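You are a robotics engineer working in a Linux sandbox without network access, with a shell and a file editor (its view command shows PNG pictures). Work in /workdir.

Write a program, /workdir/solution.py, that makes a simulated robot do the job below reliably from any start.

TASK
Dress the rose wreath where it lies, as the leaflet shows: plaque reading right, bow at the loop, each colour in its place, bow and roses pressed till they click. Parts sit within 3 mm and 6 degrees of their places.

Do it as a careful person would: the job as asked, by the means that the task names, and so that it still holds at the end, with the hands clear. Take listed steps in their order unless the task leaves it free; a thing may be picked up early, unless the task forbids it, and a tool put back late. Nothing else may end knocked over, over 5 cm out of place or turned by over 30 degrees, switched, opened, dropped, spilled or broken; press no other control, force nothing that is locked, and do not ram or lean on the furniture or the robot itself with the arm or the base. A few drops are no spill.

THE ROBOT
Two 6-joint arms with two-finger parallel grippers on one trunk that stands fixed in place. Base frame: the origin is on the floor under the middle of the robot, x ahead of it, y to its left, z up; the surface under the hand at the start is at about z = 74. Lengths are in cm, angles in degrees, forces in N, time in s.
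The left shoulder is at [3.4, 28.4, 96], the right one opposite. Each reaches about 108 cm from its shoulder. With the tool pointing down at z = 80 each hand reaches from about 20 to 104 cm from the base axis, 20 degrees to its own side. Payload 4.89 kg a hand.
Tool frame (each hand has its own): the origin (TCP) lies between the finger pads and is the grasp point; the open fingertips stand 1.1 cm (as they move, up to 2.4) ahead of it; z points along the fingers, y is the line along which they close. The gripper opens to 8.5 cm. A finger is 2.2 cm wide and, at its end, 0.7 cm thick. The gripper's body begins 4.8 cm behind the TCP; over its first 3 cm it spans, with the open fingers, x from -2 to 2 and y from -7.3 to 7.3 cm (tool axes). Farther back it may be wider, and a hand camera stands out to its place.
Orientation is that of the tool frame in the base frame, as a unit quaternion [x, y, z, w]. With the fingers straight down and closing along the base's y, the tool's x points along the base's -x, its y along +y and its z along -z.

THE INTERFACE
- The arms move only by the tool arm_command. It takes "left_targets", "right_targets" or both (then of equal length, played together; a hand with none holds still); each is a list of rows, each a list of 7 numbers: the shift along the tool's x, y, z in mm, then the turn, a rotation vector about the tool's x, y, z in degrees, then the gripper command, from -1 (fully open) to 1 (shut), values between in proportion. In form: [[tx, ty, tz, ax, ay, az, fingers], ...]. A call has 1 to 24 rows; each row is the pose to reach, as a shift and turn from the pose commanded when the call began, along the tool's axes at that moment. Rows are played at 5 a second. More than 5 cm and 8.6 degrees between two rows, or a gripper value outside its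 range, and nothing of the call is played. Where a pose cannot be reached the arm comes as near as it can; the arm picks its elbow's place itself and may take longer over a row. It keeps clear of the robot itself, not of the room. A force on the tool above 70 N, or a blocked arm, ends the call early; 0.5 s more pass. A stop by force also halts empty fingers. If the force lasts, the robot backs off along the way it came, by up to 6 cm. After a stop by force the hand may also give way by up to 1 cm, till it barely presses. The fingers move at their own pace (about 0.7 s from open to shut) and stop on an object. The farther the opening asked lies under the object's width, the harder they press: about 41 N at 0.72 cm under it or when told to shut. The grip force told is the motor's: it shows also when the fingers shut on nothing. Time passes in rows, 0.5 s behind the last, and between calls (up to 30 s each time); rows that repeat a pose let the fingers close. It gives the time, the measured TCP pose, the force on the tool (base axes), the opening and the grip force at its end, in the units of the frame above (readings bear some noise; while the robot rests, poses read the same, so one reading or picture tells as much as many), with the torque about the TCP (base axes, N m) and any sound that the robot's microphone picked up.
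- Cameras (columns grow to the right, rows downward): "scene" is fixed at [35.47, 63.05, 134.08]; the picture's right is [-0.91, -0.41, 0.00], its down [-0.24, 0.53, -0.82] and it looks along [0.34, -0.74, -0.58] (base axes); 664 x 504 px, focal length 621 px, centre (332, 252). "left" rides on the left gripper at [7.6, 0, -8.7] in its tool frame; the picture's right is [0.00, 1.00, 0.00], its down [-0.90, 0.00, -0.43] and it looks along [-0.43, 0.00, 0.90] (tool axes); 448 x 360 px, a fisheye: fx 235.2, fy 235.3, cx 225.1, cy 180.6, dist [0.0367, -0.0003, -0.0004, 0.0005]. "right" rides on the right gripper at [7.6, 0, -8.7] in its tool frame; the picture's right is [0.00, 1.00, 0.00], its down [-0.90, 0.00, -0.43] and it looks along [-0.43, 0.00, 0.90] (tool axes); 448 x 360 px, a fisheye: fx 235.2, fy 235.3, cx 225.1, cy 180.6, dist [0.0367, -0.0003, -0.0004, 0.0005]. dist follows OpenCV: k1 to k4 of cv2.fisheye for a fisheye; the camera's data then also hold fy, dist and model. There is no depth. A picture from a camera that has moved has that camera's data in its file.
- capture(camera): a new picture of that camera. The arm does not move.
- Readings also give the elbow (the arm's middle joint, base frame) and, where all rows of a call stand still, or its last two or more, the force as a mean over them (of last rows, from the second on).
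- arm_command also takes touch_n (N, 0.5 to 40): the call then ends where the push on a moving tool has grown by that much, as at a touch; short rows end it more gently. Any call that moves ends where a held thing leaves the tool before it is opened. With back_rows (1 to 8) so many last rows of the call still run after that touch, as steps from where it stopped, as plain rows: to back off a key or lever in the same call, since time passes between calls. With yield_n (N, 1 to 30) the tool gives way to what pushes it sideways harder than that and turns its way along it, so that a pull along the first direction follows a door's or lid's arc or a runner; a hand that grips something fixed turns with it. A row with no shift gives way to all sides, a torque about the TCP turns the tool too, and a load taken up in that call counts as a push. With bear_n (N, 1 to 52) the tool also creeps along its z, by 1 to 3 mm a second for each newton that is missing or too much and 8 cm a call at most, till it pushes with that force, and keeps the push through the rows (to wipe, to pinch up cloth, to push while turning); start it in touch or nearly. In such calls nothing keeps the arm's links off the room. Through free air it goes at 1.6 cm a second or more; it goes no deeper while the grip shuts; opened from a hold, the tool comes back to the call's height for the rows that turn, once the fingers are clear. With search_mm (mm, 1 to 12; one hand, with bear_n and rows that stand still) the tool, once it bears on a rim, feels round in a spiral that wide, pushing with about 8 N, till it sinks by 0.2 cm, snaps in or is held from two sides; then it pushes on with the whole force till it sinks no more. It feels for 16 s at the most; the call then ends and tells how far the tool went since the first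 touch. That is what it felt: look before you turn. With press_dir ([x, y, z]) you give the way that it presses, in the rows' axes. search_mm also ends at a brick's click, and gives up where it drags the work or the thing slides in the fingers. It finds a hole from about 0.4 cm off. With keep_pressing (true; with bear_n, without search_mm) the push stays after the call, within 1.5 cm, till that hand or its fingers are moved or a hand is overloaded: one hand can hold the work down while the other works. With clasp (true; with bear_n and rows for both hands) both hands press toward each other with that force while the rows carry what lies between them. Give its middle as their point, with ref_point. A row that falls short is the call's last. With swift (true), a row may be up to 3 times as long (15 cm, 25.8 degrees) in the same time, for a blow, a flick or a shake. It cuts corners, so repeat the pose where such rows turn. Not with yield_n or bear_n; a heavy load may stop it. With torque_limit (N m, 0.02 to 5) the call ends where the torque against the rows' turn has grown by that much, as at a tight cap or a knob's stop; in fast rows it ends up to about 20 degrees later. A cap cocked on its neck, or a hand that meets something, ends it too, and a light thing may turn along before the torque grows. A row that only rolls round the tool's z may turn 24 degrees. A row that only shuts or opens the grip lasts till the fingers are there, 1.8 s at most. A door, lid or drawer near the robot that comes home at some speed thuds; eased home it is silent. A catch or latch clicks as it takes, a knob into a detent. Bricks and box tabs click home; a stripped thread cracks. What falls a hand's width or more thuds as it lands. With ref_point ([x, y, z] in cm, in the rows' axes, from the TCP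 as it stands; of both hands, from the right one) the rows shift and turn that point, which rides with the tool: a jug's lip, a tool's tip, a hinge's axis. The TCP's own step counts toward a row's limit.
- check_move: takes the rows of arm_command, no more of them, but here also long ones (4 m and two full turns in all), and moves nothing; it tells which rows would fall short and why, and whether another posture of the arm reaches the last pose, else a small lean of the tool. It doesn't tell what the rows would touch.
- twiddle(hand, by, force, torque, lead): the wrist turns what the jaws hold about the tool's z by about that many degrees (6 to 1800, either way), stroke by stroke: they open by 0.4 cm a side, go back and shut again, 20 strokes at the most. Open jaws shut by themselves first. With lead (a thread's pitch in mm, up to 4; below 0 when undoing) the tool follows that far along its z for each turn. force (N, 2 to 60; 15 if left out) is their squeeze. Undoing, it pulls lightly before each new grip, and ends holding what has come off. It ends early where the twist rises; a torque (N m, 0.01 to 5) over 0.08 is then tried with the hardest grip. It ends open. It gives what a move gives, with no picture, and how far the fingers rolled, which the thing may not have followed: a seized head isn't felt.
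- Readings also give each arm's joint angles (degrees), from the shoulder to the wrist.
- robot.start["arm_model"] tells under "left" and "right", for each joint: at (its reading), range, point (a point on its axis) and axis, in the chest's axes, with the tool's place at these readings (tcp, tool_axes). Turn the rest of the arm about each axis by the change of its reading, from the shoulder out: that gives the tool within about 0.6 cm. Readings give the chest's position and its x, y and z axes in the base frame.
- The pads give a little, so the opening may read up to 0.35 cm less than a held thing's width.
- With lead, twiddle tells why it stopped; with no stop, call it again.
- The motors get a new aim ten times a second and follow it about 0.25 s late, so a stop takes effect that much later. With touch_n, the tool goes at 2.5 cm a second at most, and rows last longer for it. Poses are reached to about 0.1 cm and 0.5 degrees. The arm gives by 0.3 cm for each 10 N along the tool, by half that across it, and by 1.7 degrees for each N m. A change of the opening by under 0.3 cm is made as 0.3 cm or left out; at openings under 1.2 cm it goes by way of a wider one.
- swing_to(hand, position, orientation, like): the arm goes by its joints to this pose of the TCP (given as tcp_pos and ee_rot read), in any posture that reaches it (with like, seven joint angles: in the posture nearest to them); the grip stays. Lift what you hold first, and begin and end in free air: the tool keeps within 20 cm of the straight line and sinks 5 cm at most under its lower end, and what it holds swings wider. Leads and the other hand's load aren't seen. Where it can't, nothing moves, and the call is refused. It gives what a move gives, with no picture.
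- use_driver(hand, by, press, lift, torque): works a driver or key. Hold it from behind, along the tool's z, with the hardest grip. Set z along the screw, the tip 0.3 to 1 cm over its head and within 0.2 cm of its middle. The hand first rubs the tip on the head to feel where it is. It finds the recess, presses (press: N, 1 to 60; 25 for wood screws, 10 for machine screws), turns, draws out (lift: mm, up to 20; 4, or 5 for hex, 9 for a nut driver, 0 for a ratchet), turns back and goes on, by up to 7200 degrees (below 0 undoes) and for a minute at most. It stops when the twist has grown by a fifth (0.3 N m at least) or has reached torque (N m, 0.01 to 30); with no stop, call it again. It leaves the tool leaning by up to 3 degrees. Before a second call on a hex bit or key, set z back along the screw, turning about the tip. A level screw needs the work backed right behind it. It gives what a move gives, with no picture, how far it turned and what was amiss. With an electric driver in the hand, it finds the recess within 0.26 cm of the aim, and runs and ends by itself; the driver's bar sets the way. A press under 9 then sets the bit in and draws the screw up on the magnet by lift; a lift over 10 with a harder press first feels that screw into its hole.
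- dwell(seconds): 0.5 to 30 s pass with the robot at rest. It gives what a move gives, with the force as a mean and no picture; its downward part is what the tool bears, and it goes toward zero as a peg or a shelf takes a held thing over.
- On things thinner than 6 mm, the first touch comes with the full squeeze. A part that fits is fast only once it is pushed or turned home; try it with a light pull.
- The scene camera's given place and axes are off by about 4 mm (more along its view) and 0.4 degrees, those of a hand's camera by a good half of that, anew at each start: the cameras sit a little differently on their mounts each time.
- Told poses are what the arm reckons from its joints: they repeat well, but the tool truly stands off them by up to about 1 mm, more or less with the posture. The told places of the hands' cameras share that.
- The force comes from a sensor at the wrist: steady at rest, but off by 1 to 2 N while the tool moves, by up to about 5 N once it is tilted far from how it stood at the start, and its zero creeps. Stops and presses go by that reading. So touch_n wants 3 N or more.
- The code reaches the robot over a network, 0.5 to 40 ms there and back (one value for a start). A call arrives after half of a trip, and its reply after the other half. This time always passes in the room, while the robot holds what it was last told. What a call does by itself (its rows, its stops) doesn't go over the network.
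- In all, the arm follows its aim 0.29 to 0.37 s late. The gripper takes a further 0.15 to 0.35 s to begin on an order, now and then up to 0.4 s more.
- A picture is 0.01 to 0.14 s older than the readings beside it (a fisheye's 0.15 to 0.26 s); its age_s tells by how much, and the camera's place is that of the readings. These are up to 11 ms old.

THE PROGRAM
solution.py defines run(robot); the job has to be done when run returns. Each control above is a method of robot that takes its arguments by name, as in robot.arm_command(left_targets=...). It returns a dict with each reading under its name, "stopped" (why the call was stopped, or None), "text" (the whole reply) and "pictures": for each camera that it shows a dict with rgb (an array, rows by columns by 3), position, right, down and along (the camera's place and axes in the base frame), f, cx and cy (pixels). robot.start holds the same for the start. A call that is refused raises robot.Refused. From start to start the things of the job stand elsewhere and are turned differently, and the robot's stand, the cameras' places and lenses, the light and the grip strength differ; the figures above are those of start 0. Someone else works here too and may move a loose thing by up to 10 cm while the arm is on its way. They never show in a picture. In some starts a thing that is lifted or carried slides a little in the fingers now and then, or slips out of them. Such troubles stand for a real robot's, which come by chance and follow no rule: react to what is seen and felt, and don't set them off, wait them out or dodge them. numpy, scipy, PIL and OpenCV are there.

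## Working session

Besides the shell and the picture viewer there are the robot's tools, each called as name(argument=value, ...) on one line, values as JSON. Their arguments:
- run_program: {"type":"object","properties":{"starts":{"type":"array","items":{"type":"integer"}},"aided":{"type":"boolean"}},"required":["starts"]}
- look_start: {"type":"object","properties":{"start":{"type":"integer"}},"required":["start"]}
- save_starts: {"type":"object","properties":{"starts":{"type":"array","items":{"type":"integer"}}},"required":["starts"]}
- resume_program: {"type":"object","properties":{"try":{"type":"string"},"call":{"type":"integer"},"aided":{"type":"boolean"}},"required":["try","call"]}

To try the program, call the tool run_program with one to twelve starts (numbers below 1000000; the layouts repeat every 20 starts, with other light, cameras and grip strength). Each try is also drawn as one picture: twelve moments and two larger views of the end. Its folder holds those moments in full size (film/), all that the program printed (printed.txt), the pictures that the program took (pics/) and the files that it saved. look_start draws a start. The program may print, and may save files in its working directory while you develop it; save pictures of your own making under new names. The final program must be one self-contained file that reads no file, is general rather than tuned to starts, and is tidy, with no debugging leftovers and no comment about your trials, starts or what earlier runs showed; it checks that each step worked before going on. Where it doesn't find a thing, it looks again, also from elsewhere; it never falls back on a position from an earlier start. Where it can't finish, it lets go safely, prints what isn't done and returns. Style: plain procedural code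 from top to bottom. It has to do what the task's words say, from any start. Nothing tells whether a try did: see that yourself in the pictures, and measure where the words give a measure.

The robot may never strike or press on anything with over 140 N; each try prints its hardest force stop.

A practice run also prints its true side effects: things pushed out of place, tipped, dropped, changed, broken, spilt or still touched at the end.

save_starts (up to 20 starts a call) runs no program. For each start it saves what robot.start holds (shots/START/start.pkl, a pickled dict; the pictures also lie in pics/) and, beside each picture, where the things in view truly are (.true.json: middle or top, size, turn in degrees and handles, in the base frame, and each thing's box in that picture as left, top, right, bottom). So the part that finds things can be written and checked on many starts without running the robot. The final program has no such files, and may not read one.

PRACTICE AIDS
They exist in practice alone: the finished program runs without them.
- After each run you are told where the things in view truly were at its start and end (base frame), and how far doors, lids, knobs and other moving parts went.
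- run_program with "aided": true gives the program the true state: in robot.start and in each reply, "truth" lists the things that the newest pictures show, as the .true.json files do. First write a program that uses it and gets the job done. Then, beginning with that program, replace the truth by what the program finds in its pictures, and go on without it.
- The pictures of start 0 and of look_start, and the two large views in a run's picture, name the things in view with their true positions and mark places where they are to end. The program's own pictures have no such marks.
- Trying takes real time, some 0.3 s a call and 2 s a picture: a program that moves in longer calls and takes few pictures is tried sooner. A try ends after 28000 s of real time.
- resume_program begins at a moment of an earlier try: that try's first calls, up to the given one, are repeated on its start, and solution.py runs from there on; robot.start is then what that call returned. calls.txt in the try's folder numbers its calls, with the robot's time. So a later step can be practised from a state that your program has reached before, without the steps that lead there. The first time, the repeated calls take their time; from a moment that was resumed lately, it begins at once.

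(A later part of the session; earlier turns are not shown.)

```bash
cd /workdir/dev; wc -l *.py; cat job.py
```

```text
    75 base.py
    88 dbg.py
    15 e1.py
    41 e2.py
    47 e3.py
    34 e4.py
    60 e5.py
    47 e6.py
    25 e7.py
    22 e8.py
     2 edit.py
   468 job.py
    11 lib.py
   172 motion.py
   278 parts.py
   175 plan.py
   103 seek.py
    10 sheet.py
    29 t1.py
    13 t10.py
    22 t11.py
    42 t12.py
    20 t13.py
    14 t14.py
    10 t15.py
     9 t16.py
    13 t17.py
    19 t18.py
    12 t19.py
    27 t2.py
     8 t20.py
    16 t21.py
    19 t22.py
    11 t23.py
    19 t24.py
    17 t25.py
    23 t3.py
    12 t4.py
    17 t5.py
    40 t6.py
    32 t7.py
    20 t8.py
    17 t9.py
   128 vision.py
  2282 total


# ---------------------------------------------------------------- getting about and looking

RING_TOP = 76.2
SIGHT = np.array([-0.4307, 0, 0.9025])


def picture(hand):
    raw = call("capture", camera=hand)["pictures"][hand]
    pic = corrected(dict(raw, cast=state["cast"][hand]), state["fix"][hand])
    pic["free"] = unhidden(pic, pose(hand), state["now"][hand + "_opening"], state["load"][hand])
    return pic


def travel(hand, goal, opening=None, settle=1):
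    """Takes a hand to a goal in free air: straight where that way is clear, else higher up and nearer the robot."""
    points, around, step = hand_points(max(state["opening"][hand], opening or 0)), solids(hand), 4.5
    if state["load"][hand]:
        points, opening, step = np.concatenate([points, part_points(*state["load"][hand])]), None, 2.5
    at, _, _ = route(hand, goal)
    if min(room(hand, p + points @ R.T, around, 0.6) for p, R in map(at, np.linspace(0.05, 0.95, 16))) < 0.3:
        for p, R in (pose(hand), goal):
            go({hand: (p + [-5, 0, 5], R)}, step=step, within=3)
    go({hand: goal}, None if opening is None else {hand: opening}, step, settle)


def within_reach(hand, p, R):
    """The pose, drawn towards the shoulder as far as the arm and the leaflet need."""
    points = hand_points(8.5)
    for _ in range(20):
        if strain(hand, p, R) < np.inf and room(hand, p + points @ R.T, np.array(FIXTURE)) > 1:
            break
        p = p + 1.5 * unit([30 - p[0], state["ring"][hand][1] + 30 * SIDE[hand] - p[1], 0])
    return p, R


def stand_aside(hand):
    goal = state["ring"][hand][:3] + [-20, 36 * SIDE[hand], 18], DOWN
    if miss({hand: goal}) > 1:
        travel(hand, goal, 1.5)


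def look_round(hand, target, distance, zenith):
    """Pictures of a place from three sides, at this angle from overhead."""
    stand_aside(OTHER[hand])
    pics, azimuths = [], (-70, 0, 70) if pose(hand)[1][1, 0] > 0 else (70, 0, -70)
    for azimuth in azimuths:
        R = turn(UP, azimuth) @ turn([0, 1, 0], 25.5 - zenith) @ DOWN
        travel(hand, within_reach(hand, target - R @ (distance * SIGHT + CAMERA_AT), R), 8.5, settle=3)
        pics.append(picture(hand))
    return pics


def find_ring(pics):
    """Finds the ring, feels how high it lies, and learns from its holes how each hand's camera sits on its mount."""
    middle = rough_ring(pics, RING_TOP)
    for x in (60, 75, 48):
        if middle is None:
            go({hand: (np.array([x, 18 * SIDE[hand], 108]), DOWN) for hand in HANDS}, settle=2)
            middle = rough_ring([picture(hand) for hand in HANDS], RING_TOP)
    if middle is None:
        raise GiveUp("the ring is not found")
    state["ring"] = {hand: np.r_[middle, 0] for hand in HANDS}
    for hand in HANDS:
        for distance in (20, 24, 17):
            pics = look_round(hand, middle, distance, 40)
            ring, _, error = fit_ring(pics, match_ring(pics, middle))
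            if error < 1.0:
                break
        else:
            raise GiveUp("the ring's holes are not found")
        ring[2] += np.clip(press_top(hand, ring[:3], [3]), -0.5, 0.5)
        state["ring"][hand], fix, _ = fit_ring(pics, ring)
        state["fix"][hand], middle = fix, ring[:3]
        state["cast"][hand] = colour_cast([corrected(pic["raw"], fix) for pic in pics], ring)


def note_parts(pics, middle, half):
    """Brings the list of loose parts up to date within a square round a place."""
    ring = state["ring"]["left"]
    state["loose"] = [(kind, p) for kind, p in state["loose"] if np.abs(p - middle)[:2].max() > half - 2]
    for kind, p in sorted(spot_parts(pics, np.r_[middle[:2], ring[2]], half), key=lambda part: part[0] == "wood"):
        known = [(SLOTS[slot][0], on_ring(ring, SLOTS[slot][1])) for slot in state["done"]] + state["loose"]
        x, y, _ = local = (p - ring[:3]) @ turn(UP, ring[3])
        if kind == "wood":
            known_one = any(other in ("plaque", "wood") for other, _ in known) or gaps(local[None], np.array(FIXTURE[2:6])).min() < 0.5
        else:
            known_one = any(other == kind and np.linalg.norm((p - q)[:2]) < 1.4 * PARTS[kind]["radius"] for other, q in known)
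        on_table = TABLE_FRONT < x < LEAFLET_FOOT + 0.5 and abs(y) < 62
        if on_table and not known_one and np.abs(p - middle)[:2].max() < half - 1:
            state["loose"].append((kind, p))


def find_parts(kind):
    """Looks over the board and, as long as no loose part of this kind shows, over the table round it."""
    middle, pics = state["ring"]["left"][:3], []
    for spots in (((2, 23), (-18, 20)), ((-8, 15), (-30, 16)), ((-22, 42), (2, 42))):
        for x, y in spots:
            go({hand: within_reach(hand, middle + [x + 7.6, y * SIDE[hand], 19], DOWN) for hand in HANDS},
               {hand: 8.5 for hand in HANDS}, settle=2, within=3)
            pics += [picture(hand) for hand in HANDS]
        state["loose"] = []
        note_parts(pics, middle, 42 if len(pics) < 12 else 62)
        if any(snags(i) < 2 for i in loose_ones(kind)):
            break
    return bool(loose_ones(kind))


def study(hand, kind, guess):
    """The place and axes of the part of this kind that lies near the guess. It leaves the list of loose parts."""
    pics = look_round(hand, np.r_[guess[:2], state["ring"][hand][2] - 0.5], 17, 40)
    note_parts(pics, guess, 10)
    away = [np.linalg.norm((p - guess)[:2]) if other == kind else np.inf for other, p in state["loose"]]
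    if min(away, default=np.inf) > 3:
        raise Trouble("the part is not where it was")
    (p, R), quality = fit_part(pics, kind, state["loose"].pop(int(np.argmin(away)))[1])
    if quality < 0.6:
        raise Trouble("the part is not made out")
    if PARTS[kind]["round"]:
        R = turn(UP, np.degrees(np.arctan2(R[1, 2], R[0, 2]))) @ turn([0, 1, 0], angle(R[:, 2], UP))
    return p, R


def is_there(pic, kind, place):
    """Whether the picture shows the part at this place, as far as the place can be seen."""
    view = window(pic, place[0] + PARTS[kind]["middle"] * place[1][:, 2], PARTS[kind]["radius"] + 1.3, 0.06)
    prepare([view], kind)
    alike, visible = likeness(view, kind, place)
    return alike > 0.55 or visible < 0.2


def seated(hand, slot):
    ring = state["ring"][hand]
    return on_ring(ring, SLOTS[slot][1]), turn(UP, ring[3])


def twist(hand, slot, place):
    """By how many degrees a part at this place is turned from how it should sit in the slot."""
    return 0 if PARTS[SLOTS[slot][0]]["round"] else rotvec(place[1] @ seated(hand, slot)[1].T)[2]


def is_in(hand, slot, place):
    """Whether a part at this place stands in the slot's holes."""
    off = place[0] - seated(hand, slot)[0]
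    return (np.linalg.norm(off[:2]) < 0.45 and off[2] < 0.65 and angle(place[1][:, 2], UP) < 15
            and (SLOTS[slot][0] != "plaque" or abs(twist(hand, slot, place)) < 8))


# ---------------------------------------------------------------- handling

HOPS = [(0, 0, 0)] + list(circle(0.17, 0, 6))


def feel_down(hand, goal, step):
    """Lowers the hand to its goal or to the first touch, and tells how far above the goal it is."""
    move({hand: goal}, step=step, settle=0 if step < 0.2 else 2, touch_n=3 if step < 0.2 else 4)
    return pose(hand)[0][2] - goal[0][2]


def press(hand, force):
    """Presses straight down and eases off again."""
    down = [float(v) for v in -pose(hand)[1][2]]
    for push, rows in ((force, 5), (1, 3)):
        call("arm_command", **{hand + "_targets": [row(hand)] * rows}, bear_n=push, press_dir=down)


def rise(hand, height):
    p, R = pose(hand)
    go({hand: (p + height * UP, R)}, step=1.5, settle=0, within=3)


def press_top(hand, top, forces):
    """Presses on a top with the shut fingers, harder till it clicks, and tells how much higher it is than thought."""
    p, R = top + tip_ahead(0) * UP, swing(pose(hand)[1][:, 2], -UP) @ pose(hand)[1]
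    if strain(hand, p, R) > 0.5:
        R = turn([0, 1, 0], -12) @ DOWN
        p = top - tip_ahead(0) * R[:, 2] + 0.2 * UP
    travel(hand, (p + 2.5 * UP, R), 0.0, settle=4)
    short = feel_down(hand, (p - 0.4 * UP, R), 0.18) - 0.4
    for force in forces:
        if short < 0.9 and "snap" not in state["heard"]:
            press(hand, force)
            short = pose(hand)[0][2] - p[2]
    rise(hand, 4)
    return short


def holds(hand):
    return state["load"][hand] is not None and state["now"][hand + "_opening"] > state["opening"][hand] + 0.08


def let_go(hand, back=0.0):
    """Opens the fingers a little and draws them away, first along their own line if so asked, then upwards."""
    set_opening(hand, min(8.5, state["now"][hand + "_opening"] + 1.1))
    state["load"][hand] = None
    if back:
        p, R = pose(hand)
        go({hand: (p - back * R[:, 2], R)}, step=1.0, settle=0, within=3)
    rise(hand, 5 - back)


def take(hand, kind, place, grip, goal, held):
    """Closes the fingers on a part, and notes how it sits in them."""
    p, R = goal
    state["tried"].append(goal)
    travel(hand, (p + 4.5 * UP, R), grip["gape"], settle=3)
    if not is_there(picture(hand), kind, place):
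        raise Trouble("the part has moved")
    if feel_down(hand, goal, 0.3) > 0.5:
        raise Trouble("something is in the fingers' way")
    if state["now"]["stopped"]:
        rise(hand, 0.2)
    off = R.T @ (p - pose(hand)[0])
    for opening in grip["steps"]:
        if set_opening(hand, opening)[hand + "_grip_force"] > 3.5 and opening < grip["width"] - 0.2:
            break
    state["load"][hand] = kind, (held[0] + off * [1, 0, 1], held[1])
    if not holds(hand):
        raise Trouble("the fingers closed on nothing")
    if abs(state["now"][hand + "_opening"] - grip["width"]) > 0.6:
        raise Trouble("the part sits wrongly in the fingers")


def free_spot(spots, enough):
    """The first of the spots that is far enough from the loose parts, else the freest."""
    return max(spots, key=lambda spot: min([enough] + [np.linalg.norm((p - spot)[:2]) for _, p in state["loose"]]))


def inspect(hand):
    """Shows the held part's pegs to the other hand's camera from several sides, over bare table, and notes how it sits."""
    kind, held = state["load"][hand]
    ring, viewer, shots = state["ring"][hand], OTHER[hand], []
    behind = free_spot([np.array([ring[0] + x, y + 10 * SIDE[hand], ring[2]]) for y in (0, -5, 5) for x in (-25, -29, -22)], 7)
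    spot, sight = behind + [0, -10 * SIDE[hand], 5], turn([1, 0, 0], 55 * SIDE[hand]) @ DOWN
    tips = held[0] - PARTS[kind]["peg_length"] * held[1][:, 2]
    try:
        for roll in (-130, -30, 120)[::1 if pose(hand)[1][1, 0] < 0 else -1] + (40, -80):
            R = turn([1, 0, 0], -35 * SIDE[hand]) @ DOWN @ turn(UP, roll)
            askew = np.clip(90 - angle(R @ held[1][:, 2], sight[:, 2]), -10, 10)
            R = turn([1, 0, 0], askew * SIDE[hand]) @ R
            if shots:
                go({hand: (spot - R @ tips, R)}, settle=3)
            else:
                travel(hand, (spot - R @ tips, R), settle=0)
                travel(viewer, (spot - sight @ (12.5 * UP + CAMERA_AT), sight), settle=3)
            shots.append((picture(viewer), pose(hand)))
            found = fit_held(kind, held, shots) if len(shots) > 2 else None
            if found:
                state["load"][hand] = kind, found
                return
        raise Trouble("the held part's pegs are not made out")
    finally:
        stand_aside(viewer)


def ring_now(hand, slot):
    """The ring's place as its open holes show it just now, those near the slot counting most; None if none shows."""
    pic, ring, sights = picture(hand), state["ring"][hand], []
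    for hole in HOLES:
        if all(np.linalg.norm(hole - SLOTS[done][1]) > 2.5 for done in state["done"]):
            uv = hole_pixel(pic, on_ring(ring, hole), 0.7)
            if uv is not None and sample(cv2.erode(pic["free"], np.ones((9, 9))), uv[None, None])[0, 0] > 0.5:
                sights.append((hole, uv, 0.4 + 0.25 * np.linalg.norm(hole - SLOTS[slot][1])))

    def misfit(x):
        return np.r_[np.ravel([(project(pic, on_ring(ring + x, hole)) - uv) / spread for hole, uv, spread in sights]),
                     x / [1, 1, 0.001, 0.7]]
    return ring + least_squares(misfit, np.zeros(4), loss="soft_l1").x if sights else None


def insert(hand, slot, grip, hops):
    """Sets the held part's pegs into their holes and presses it home; where they stand on the wood, it hops round.
    Tells whether they went in."""
    kind, held = state["load"][hand]
    _, goal = plan_seat(hand, slot, held, grip)
    if goal is None:
        raise Trouble("the part cannot be brought to its place as it is held")
    (p, R), was, length = goal, state["ring"][hand], PARTS[kind]["peg_length"]
    for back in ((0, 0, -6.5), (-3, 0, -8), (2, 2, -9)):
        travel(hand, (p + R @ back, R), settle=3)
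        now = ring_now(hand, slot)
        if now is not None:
            spin = turn(UP, now[3] - was[3])
            p, R = now[:3] + spin @ (p - was[:3]), spin @ R
            break
    for hop in hops:
        above = {hand: (p + hop + (length + 0.45) * UP, R)}
        go(above, step=2, settle=3)
        if miss(above) > 0.05:
            go(above, settle=2)
        if not holds(hand):
            raise Trouble("the part has slipped out")
        feel_down(hand, (p + hop, R), 0.12)
        press(hand, 8)
        if "snap" in state["heard"] or pose(hand)[0][2] - p[2] < 0.5 * length:
            return True
    rise(hand, 4)
    return False


def straighten(hand, slot):
    """The bow can turn on its one peg: looks at it, and turns it square if it is not."""
    home = seated(hand, slot)
    for _ in range(3):
        place = study(hand, "bow", home[0])
        if not is_in(hand, slot, place):
            raise Trouble("the bow is not in its place")
        if abs(twist(hand, slot, place)) < 2.5:
            return
        place = home[0], turn(UP, twist(hand, slot, place)) @ home[1]
        _, plan = plan_grasp(hand, "bow", place, slot)
        if plan is None:
            break
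        take(hand, "bow", place, *plan)
        go({hand: tool_pose(home, plan[2])}, settle=3)
        press(hand, 8)
        let_go(hand)
    raise Trouble("the bow does not sit square")


def secure(hand, slot):
    """Presses a part that stands in its holes till it clicks, unless it has, and checks that it sits right."""
    kind = SLOTS[slot][0]
    if "snap" not in state["heard"]:
        top = seated(hand, slot)[0] + PARTS[kind]["top"] * UP
        if abs(press_top(hand, top, [6] if kind == "plaque" else [10, 17])) > 0.35:
            raise Trouble("the part is not down in its place")
    if kind == "bow":
        straighten(hand, slot)
    elif not is_there(picture(hand), kind, seated(hand, slot)):
        raise Trouble("the part is not seen in its place")
    state["done"].append(slot)


def lay_down(hand):
    """Lays the held part on the bare table, no more tilted than it lies by itself, and with room all round."""
    kind, held = state["load"][hand]
    ring, around, options = state["ring"][hand], solids(hand), []
    points, load = hand_points(state["opening"][hand], min(8.5, state["opening"][hand] + 1.5)), part_points(kind, held)
    spot = free_spot([np.array([ring[0] - 24, ring[1] / 2 + y * SIDE[hand], ring[2] - 2.2]) for y in (10, 18, 2, 26, -6)], 9)
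    for lean, yaw in itertools.product(range(-63, 64, 7), range(0, 360, 15)):
        R = turn([1, 0, 0], lean) @ turn(UP, yaw) @ DOWN
        up = R @ held[1][:, 2]
        bottom = (load @ R.T)[:, 2].min()
        fall = max(0, 0.3 + bottom - (points @ R.T)[:, 2].min())
        p = np.r_[(spot - R @ held[0])[:2], spot[2] + fall - bottom]
        if room(hand, p + points @ R.T, around) > 0.5:
            options.append(((lean / 60) ** 2 + max(0, angle(up, UP) - PARTS[kind]["lies_at"]) / 10 + abs(up[0]) + fall, p, R))
    options = [(cost + strain(hand, p, R), p, R) for cost, p, R in sorted(options, key=lambda option: option[0])[:30]]
    if not options:
        raise Trouble("there is no room to lay the part down")
    _, p, R = min(options, key=lambda option: option[0])
    travel(hand, (p + 4 * UP, R))
    feel_down(hand, (p - 0.2 * UP, R), 0.3)
    let_go(hand, 2.5)
    state["loose"].append(("plaque" if kind == "wood" else kind, spot + 1.5 * UP))


def dress(slots):
    """Brings one loose part to one of these slots or, if it lies awkwardly, to where it can be taken better."""
    slot, i, hands = assign(slots)
    kind, guess = state["loose"][i]
    state["heard"] = ""
    state["snags"].append(guess)
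    for hand in hands:
        place = study(hand, kind, guess)
        for other in slots:
            if is_in(hand, other, place):
                return secure(hand, other)
        cost, plan = plan_grasp(hand, kind, place, slot)
        direct = cost < (4 if guess[0] < state["ring"][hand][0] - 20 else 2.3)
        if not direct:
            _, plan = plan_grasp(hand, kind, place)
        if plan:
            break
    else:
        raise Trouble("the part cannot be gripped where it lies")
    take(hand, kind, place, *plan)
    state["snags"].pop()
    rise(hand, 4)
    if not direct:
        return lay_down(hand)
    for hops in (HOPS[:1], HOPS, HOPS):
        inspect(hand)
        if insert(hand, slot, plan[0], hops):
            let_go(hand)
            return secure(hand, slot)
    raise Trouble("the peg does not find its hole")


def free_hands():
    """After a mishap: gets both hands clear and puts down what is still held."""
    for hand in HANDS:
        if not holds(hand):
            state["load"][hand] = None
        if pose(hand)[0][2] < state["ring"][hand][2] + 5:
            if not holds(hand):
                set_opening(hand, min(8.5, max(state["now"][hand + "_opening"], state["opening"][hand] + 1)))
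            rise(hand, 5)
    for hand in HANDS:
        if holds(hand):
            stand_aside(OTHER[hand])
            lay_down(hand)


def fill(kind):
    """Fills all the slots of one kind, looking afresh after each mishap."""
    for _ in range(20):
        slots = [slot for slot, (other, _) in enumerate(SLOTS) if other == kind and slot not in state["done"]]
        try:
            free_hands()
            if not slots or not (loose_ones(kind) or find_parts(kind)):
                return
            dress(slots)
        except Trouble as trouble:
            print(f"{kind}: {trouble}; looking again")
            state["loose"] = [part for i, part in enumerate(state["loose"]) if i not in loose_ones(kind)]


def look_over():
    """Looks the wreath over, and strikes from the list of what is done all that no longer sits right."""
    hand = "left" if state["ring"]["left"][1] > 0 else "right"
    free_hands()
    pics = look_round(hand, on_ring(state["ring"][hand], [2, 0, 0]), 21, 28)
    for slot in list(state["done"]):
        kind, home = SLOTS[slot][0], seated(hand, slot)
        right = sum(is_there(pic, kind, home) for pic in pics) > 1
        if right and kind == "bow":
            right = abs(twist(hand, slot, fit_part(pics, kind, home[0])[0])) < 4
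        if not right:
            state["done"].remove(slot)


def withdraw():
    """Lays down what is still held, if need be just where it is, and takes both hands back to where they began."""
    state["calls"] = 0
    for hand in HANDS:
        try:
            free_hands()
        except Trouble:
            if holds(hand):
                p, R = pose(hand)
                feel_down(hand, (np.r_[p[:2], state["ring"][hand][2] - 1], R), 0.4)
                let_go(hand)
    for hand in HANDS:
        stand_aside(hand)
    go(state["home"], within=3)


def run(robot):
    begin(robot)
    try:
        find_ring([corrected(pic, np.zeros(6)) for pic in robot.start["pictures"].values()])
        for _ in range(3):
            if len(state["done"]) < len(SLOTS):
                for kind in ("plaque", "bow", "pink", "yellow", "purple"):
                    fill(kind)
                look_over()
    except (GiveUp, Trouble, robot.Refused) as reason:
        print("stopped:", reason)
    try:
        if state["ring"]:
            withdraw()
    except (GiveUp, Trouble, robot.Refused) as reason:
        print("the hands are not back:", reason)
    missing = [kind for slot, (kind, _) in enumerate(SLOTS) if slot not in state["done"]]
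    print("not done: " + ", ".join(missing) if missing else "the wreath is dressed")
```

```bash
cd /workdir/dev; cat plan.py; cat seek.py
```

```text
# ---------------------------------------------------------------- planning
# A solid is (x, y, half length, half width, rounding, top), in the ring's frame.

FIXTURE = [(0, 0, 500, 500, 0, -2.2),                                   # table
           (3, 0, 15, 35, 0, -1.4),                                     # board
           (-3, 18, 5, 4.5, 0, -0.1), (-3, -18, 5, 4.5, 0, -0.1),       # rose holders
           (10, 18, 1.4, 1.4, 0, -0.1), (10, -18, 1.0, 1.6, 0, -0.3),   # rests of bow and plaque
           (0, 0, 0, 0, 9.5, 0), (10.7, 0, 0, 0, 1.7, 0),               # ring and loop
           (0, 0, 1.1, 5.2, 0, 0), (0, 4.3, 1.85, 0, 0.35, 0), (0, -4.3, 1.85, 0, 0.35, 0)]   # bar and dowels
RING_OUTSIDE, RING_INSIDE = 9.5, 5.2
LEAFLET_FOOT, TABLE_FRONT = 19.5, -39.5
ARM_ROOM = 58.5                                                         # to either side of the ring, short of the wall
# The leaflet's steps in their order: each part and its place on the ring.
SLOTS = [("plaque", np.zeros(3)), ("bow", HOLES[0])] + [
    (colour, HOLES[k]) for colour, ks in (("pink", (1, 4, 7)), ("yellow", (2, 5, 8)), ("purple", (3, 6))) for k in ks]
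# Ways to grip: the sides from which the fingers close (0 is along the part's y), the point and the width that they
# close on, how wide they open, the steps in which they shut, how far their tips should pass the point, how far they
# may be shifted off it, how far the part may hang askew between them, and the heights on the part that the tips must
# keep between. The fingers must meet a rose's petals at a standstill, or they may break.
ANY_SIDE = range(0, 360, 15)
GRIP = dict(sides=(0, 180), shift=0, skew=0, cost=0, between=(-9, 9))
PEG_GRIP = dict(GRIP, point=(0, 0, -0.65), width=0.5, gape=2.2, steps=[0.0], bite=0.3, shift=0.7, cost=0.3, between=(-9, -0.1))
ROSE_GRIPS = [dict(GRIP, sides=ANY_SIDE, point=(0, 0, 0.95), width=3.3, gape=4.5, steps=[3.6, 3.3, 3.0, 2.7], bite=0.6,
                   shift=0.5, skew=25),
              dict(PEG_GRIP, sides=ANY_SIDE)]
GRIPS = {"pink": ROSE_GRIPS, "yellow": ROSE_GRIPS, "purple": ROSE_GRIPS,
         "bow": [dict(GRIP, point=(0, 0, 0.68), width=5.2, gape=6.6, steps=[5.5, 4.9], bite=0.45, shift=0.6),
                 dict(GRIP, sides=(90, 270), point=(0, 0, 0.62), width=1.3, gape=3.0, steps=[0.85], bite=0.45, cost=0.2, between=(0.1, 9)),
                 PEG_GRIP],
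         "plaque": [dict(GRIP, sides=(90, 270), point=(0, 0, 0.3), width=3.55, gape=5.0, steps=[3.15], bite=0.3, shift=2.2, skew=25),
                    dict(GRIP, point=(0, 0, 0.3), width=7.85, gape=8.5, steps=[7.45], bite=0.3, shift=0.6, cost=0.6)],
         "wood": [dict(PEG_GRIP, point=(0, y, -0.65)) for y in PLAQUE["pegs"]]}
HAND_BOXES = [PALM, ((-4, 4), (-4, 4), (-25, -9)), ((6.3, 9.8), (-1.4, 1.4), (-12, -8)), ((-6, -3), (-1.5, 1.5), (-12.5, -8))]


def hand_points(*openings):
    """Points all over the gripper, in the tool's frame."""
    def fill(sides, spacing):
        return box(*[np.linspace(a, b, int(abs(b - a) / spacing) + 2) for a, b in sides])
    return np.concatenate([fill(sides, 2.5) for sides in HAND_BOXES]
                          + [fill(sides, 0.75 if i % 3 < 2 else 2) for w in openings for i, sides in enumerate(finger_boxes(w))])


def solids(hand):
    """The fixture, the parts that are in place and those that lie about."""
    ring, found = state["ring"][hand], list(FIXTURE)
    for slot in state["done"]:
        kind, (x, y, _) = SLOTS[slot]
        found += {"plaque": [(x, y, 0.65, 2.8, 1.15, 0.6)],
                  "bow": [(x, y, 0.95, 2.6, 0, 1.2), (x - 1.7, y, 1.5, 2.15, 0, 0.05)]}.get(kind, [(x, y, 0, 0, 1.8, 1.8)])
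    for kind, p in state["loose"]:
        x, y, _ = (p - ring[:3]) @ turn(UP, ring[3])
        found.append((x, y, 0, 0, PARTS[kind]["radius"], 1.9))
    return np.array(found)


def gaps(points, around):
    """The sideways gap between each point (in the ring's frame) and each solid."""
    outside = np.abs(points[:, None, :2] - around[:, :2]) - around[:, 2:4]
    reach = np.linalg.norm(np.maximum(outside, 0), axis=-1) + np.minimum(outside.max(-1), 0)
    return np.maximum(reach - around[:, 4], np.where(around[:, 4] == RING_OUTSIDE, RING_INSIDE - reach, -np.inf))


def room(hand, points, around, above=0.15):
    """The least sideways gap between the points and all that they are not above."""
    ring = state["ring"][hand]
    points = (points - ring[:3]) @ turn(UP, ring[3])
    leaflet = np.min(LEAFLET_FOOT + 0.5 * (points[:, 2] + 2.2) - points[:, 0]) - 0.5
    points = points[points[:, 2] < around[:, 5].max() + above]
    return gaps(points, around)[points[:, 2:] < around[:, 5] + above].min(initial=leaflet)


def strain(hand, p, R):
    """What a pose costs the arm: nothing in the middle of its range, infinity beyond it."""
    q = inverse(hand, p, R)
    limits = np.array(state["arms"][hand]["range"])[JOINTS]
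    if q is None or q[2] < 14 or (q < limits[:, 0] + 6).any() or (q > limits[:, 1] - 6).any():
        return np.inf
    if np.abs(forward(hand, q)[3][2:, 1] - state["ring"][hand][1]).max() > ARM_ROOM:
        return np.inf
    return max(0, 32 - q[2]) / 30 + 0.3 * (q[5] / 180) ** 2


def tool_pose(place, held):
    """The tool's pose that puts a held part at this place."""
    R = place[1] @ held[1].T
    return place[0] - R @ held[0], R


def plan_seat(hand, slot, held, grip):
    """The best pose of the tool with the held part in its slot, as (cost, pose)."""
    kind, hole = SLOTS[slot]
    ring, around = state["ring"][hand], solids(hand)
    points = hand_points(grip["width"], min(8.5, grip["width"] + 1))
    best = (np.inf, None)
    for yaw in range(0, 360, 15) if PARTS[kind]["round"] else [0]:
        p, R = tool_pose((on_ring(ring, hole), turn(UP, ring[3] + yaw)), held)
        world = p + points @ R.T
        short = max(0, ring[2] + 0.25 - world[:, 2].min())
        gap = room(hand, world + short * UP, around)
        cost = 2 * max(0, 0.9 - gap)
        if gap > 0.1 and cost < best[0]:
            best = min(best, (cost + strain(hand, p, R), (p, R)), key=lambda option: option[0])
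    return best


def grasps(kind, place, direct):
    """Ways to take the part where it lies, the cheapest first: (cost, grip, the part in the tool's frame).
    Direct ones hold it so that it can go straight into its slot; others so that it can be laid down face up."""
    options = []
    for grip in GRIPS[kind]:
        tilts = range(-40, 41, 5) if direct else range(-180, 180, 5 if len(grip["sides"]) == 2 else 9)
        skews = {0} if direct else {0, grip["skew"], -grip["skew"]}
        bites = (0.6, 0.45, 0.3, 0.15) if direct else (0.6, 0.3, 0.1, -0.2)
        shifts = set(grip["shift"] * np.linspace(-1, 1, 5 if len(grip["sides"]) == 2 else 3))
        for side, tilt, skew in itertools.product(grip["sides"], tilts, skews):
            axes = turn(UP, side) @ turn([0, 1, 0], tilt) @ DOWN @ turn([1, 0, 0], skew)
            lean = angle(place[1] @ axes[:, 2], -UP)
            if lean > 48 or (grip["between"][0] > 0 and abs(tilt) > 45):
                continue
            cost = grip["cost"] + (lean / 35) ** 2 + abs(skew) / 40
            cost += (tilt / 32) ** 2 if direct else max(0, abs(tilt) - 60 - PARTS[kind]["lies_at"]) / 8
            for bite, shift in itertools.product(bites, shifts):
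                tip = grip["point"] + axes @ [shift, 0, bite + abs(skew) / 45]
                low, high = tip[2] + 1.1 * abs(axes[2, 0]) * np.array([-1, 1])
                if bite <= grip["bite"] and low > max(grip["between"][0], -0.15 if direct else -9) and high < grip["between"][1]:
                    options.append((cost + 2 * (1 - bite / grip["bite"]) ** 2 + 0.3 * (shift / max(grip["shift"], 0.1)) ** 2,
                                    grip, (axes.T @ (tip_ahead(grip["width"]) * axes[:, 2] - tip), axes.T)))
    return sorted(options, key=lambda option: option[0])


def plan_grasp(hand, kind, place, slot=None):
    """The best grasp within the arm's reach, for this slot or else for laying the part down: (cost, (grip, pose, held)).
    Grasps that have been tried in vain count as worse."""
    around, best, weighed = solids(hand), (np.inf, None), 0
    points = {grip["width"]: hand_points(grip["width"], grip["gape"]) for grip in GRIPS[kind]}
    for cost, grip, held in grasps(kind, place, slot is not None)[:12000]:
        if cost > best[0] - 0.05 or weighed > 150:
            break
        p, R = tool_pose(place, held)
        gap = room(hand, p + points[grip["width"]] @ R.T, around)
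        cost += 2 * max(0, 0.7 - gap) if gap > 0.1 else np.inf
        cost += 0.5 * sum(np.linalg.norm(p - q) < 1.5 and np.linalg.norm(rotvec(R.T @ S)) < 25 for q, S in state["tried"])
        if cost < best[0] - 0.05:
            cost += strain(hand, p, R)
            weighed += 1
        if cost < best[0] - 0.05:
            cost += 0 if slot is None else plan_seat(hand, slot, held, grip)[0]
            best = min(best, (cost, (grip, (p, R), held)), key=lambda option: option[0])
    return best


def snags(i):
    """How often a loose part, or what looks like one, has been studied in vain where it lies."""
    return sum(np.linalg.norm((state["loose"][i][1] - p)[:2]) < 2.5 for p in state["snags"])


def loose_ones(kind):
    """The indices of the loose parts of a kind, the least troublesome first."""
    return sorted((i for i, (other, _) in enumerate(state["loose"]) if other == kind or (kind, other) == ("plaque", "wood")), key=snags)


def assign(slots):
    """Pairs open slots with loose parts of their kind so that the arms have to stretch least.
    Gives the pair to begin with, as (slot, the part's index in the list of loose ones, hands in order of merit)."""
    def stretch(hand, slot, i):
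        places = (on_ring(state["ring"][hand], SLOTS[slot][1]), state["loose"][i][1])
        return sum((np.linalg.norm(p[:2] - [3.4, 40 * SIDE[hand]]) / 80) ** 6 for p in places)
    parts = loose_ones(SLOTS[slots[0]][0])[:len(slots)]
    pairs = min((list(zip(order, parts)) for order in itertools.permutations(slots)),
                key=lambda pairs: sum(min(stretch(hand, *pair) for hand in HANDS) for pair in pairs))
    slot, i = min(pairs, key=lambda pair: np.linalg.norm(state["loose"][pair[1]][1] - state["ring"]["left"][:3]) + 15 * snags(pair[1]))
    return slot, i, sorted(HANDS, key=lambda hand: stretch(hand, slot, i))


def spot_parts(pics, middle, half):
    """The parts that the pictures show round a place, as (kind, place), the plainest first."""
    cell, layers = 0.2, []
    maps = [materials(pic["rgb"], pic["cast"]) for pic in pics]
    for height in (-1.0, -0.3, 0.4):
        grid = level_grid(middle + height * UP, half, cell)
        shown, seen = {kind: 0 for kind in PARTS}, 0
        for pic, colours in zip(pics, maps):
            uv, rays = project(pic, grid), grid - pic["at"]
            weight = sample(pic["free"], uv) * np.clip(-rays[..., 2] / np.linalg.norm(rays, axis=-1) - 0.5, 0, 0.2) * 5
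            seen = seen + weight * sample(colours["lit"], uv)
            shown = {kind: shown[kind] + weight * sample(colours[kind], uv) for kind in PARTS}
        layers.append((grid, {kind: blur(shown[kind], PARTS[kind]["blob"] / cell)
                              / np.maximum(blur(seen, PARTS[kind]["blob"] / cell), 0.5) for kind in PARTS}))
    found, places = [], np.array([grid for grid, _ in layers])
    for kind in PARTS:
        strength = np.array([shares[kind] for _, shares in layers])
        strength[:, strength.max(0) < cv2.dilate(strength.max(0), np.ones((9, 9)))] = 0
        for _ in range(12):
            best = np.unravel_index(np.argmax(strength), strength.shape)
            if strength[best] < (0.55 if kind == "wood" else 0.28):
                break
            found.append((kind, places[best], float(strength[best])))
            strength[np.linalg.norm(places[..., :2] - places[best][:2], axis=-1) < 1.5 * PARTS[kind]["radius"]] = 0
    return [(kind, p) for kind, p, _ in sorted(found, key=lambda part: -part[2])]


def warmth(rgb):
    """How much warmer in colour than the table in the first rows each pixel is, shadows allowed for."""
    light = np.log(rgb.mean(2) + 6)
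    shade = np.clip(np.percentile(light[:60], 80) - light, -0.3, 1.1)
    seen = tint(rgb) - shade[..., None] * np.float32([0.085, -0.15])
    red, blue = np.moveaxis(seen - np.median(seen[:60], (0, 1)), -1, 0)
    return np.clip(np.min([1.6 * red, -blue, 4 * red + blue + 0.1], 0) / 0.16, 0, 1)


def sight_peg(pic, tip, up):
    """Finds a peg near where it is thought to be. Gives two points on its line, its tip and one further up, or None."""
    ray = unit(tip - pic["at"])
    across = unit(np.cross(up, ray))
    plane = np.array([np.cross(ray, across), across, ray])
    cell = 0.03
    flat = level_grid([0, 0, 0], 2.4, cell)
    rgb = sample(blur(pic["rgb"], 0.5), project(pic, tip + flat @ plane))
    warm = warmth(rgb)
    best = (0.3, None)
    for slant in range(-40, 41, 10):
        s, t, _ = np.moveaxis(level_grid([0, 0, 0], 0.9, cell) @ turn(UP, slant), -1, 0)
        zones = [(s > 0) & (s < 0.68) & (abs(t - middle) < half) for middle, half in ((0, 0.25), (0.4, 0.15), (-0.4, 0.15))]
        zones.append((s < 0) & (s > -0.25) & (abs(t) < 0.22))
        inside, *outside = [cv2.filter2D(warm, -1, zone / zone.sum()) for zone in zones]
        contrast = (inside - 0.75 * np.mean(outside, 0) - 0.25 * np.max(outside, 0)) * (np.linalg.norm(flat, axis=-1) < 1.3)
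        if contrast.max() > best[0]:
            best = (contrast.max(), np.r_[flat[np.unravel_index(np.argmax(contrast), contrast.shape)][:2], slant])
    state["contrast"] = best[0]
    if best[1] is None:
        return None
    shades = blur(np.dstack([warm, np.sqrt(rgb.mean(2))]), 1.0)
    rim = np.concatenate([box(np.arange(0.15, 0.75, 0.04), (-0.25, 0.25), [0]), box([0], np.arange(-0.12, 0.13, 0.03), [0])])
    flank = rim[:, 0] > 0
    outward = 0.04 * np.where(flank[:, None], rim * [0, 4, 0], [-1, 0, 0])

    def sharpness(x):
        places = (np.array([rim + outward, rim - outward]) @ turn(UP, x[2]).T)[..., :2] + x[:2]
        outer, inner = sample(shades, places[..., ::-1] / cell + len(flat) // 2)
        warmer, lighter = (inner - outer).T
        return np.tanh(np.hypot(np.maximum(warmer, 0), 0.3 * flank * lighter)).sum()
    _, x = climb(sharpness, best[1], [0.04, 0.04, 5], 20)
    return tip + (np.r_[x[:2], 0] + np.outer([0, 1], turn(UP, x[2])[:, 0])) @ plane


def fit_held(kind, held, shots):
    """Where the part sits in the tool's frame, from the pegs as the other hand saw them; None if the views disagree.
    Each shot is a picture and the holder's pose. What stays put while the holder rolls is the arms' own error."""
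    part = PARTS[kind]
    tips = np.array([(0, y, -part["peg_length"]) for y in part["pegs"]])
    sights = []
    for pic, (p, R) in shots:
        for tip in tips:
            line = sight_peg(pic, p + R @ (held[0] + held[1] @ tip), R @ held[1][:, 2])
            if line is not None:
                sights.append((pic["at"], p, R, tip, line))

    def misfit(x):
        origin, axes = nudged(kind, held, x)
        errors = []
        for eye, p, R, tip, line in sights:
            ray, up = unit(line[0] - eye), R @ axes[:, 2]
            across = unit(np.cross(line[1] - line[0], ray))
            along = np.cross(ray, across)
            off = p + R @ (origin + axes @ tip) + x[6:] - line[0]
            errors += [off @ across / 0.025, (off @ along - 0.17 * abs(up @ ray)) / 0.05, up @ across / 0.045]
        return np.r_[errors, x / [0.4, 0.4, 0.4, 12, 12, 3, 0.15, 0.15, 0.15]]
    while len(sights) >= 2 + len(tips):
        fit = least_squares(misfit, np.zeros(9), loss="soft_l1", f_scale=2.0)
        state["fit"] = fit
        errors = np.abs(fit.fun[:-9]).reshape(-1, 3).max(1)
        if errors.max() < 4:
            return nudged(kind, held, fit.x)
        del sights[np.argmax(errors)]
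    return None
```

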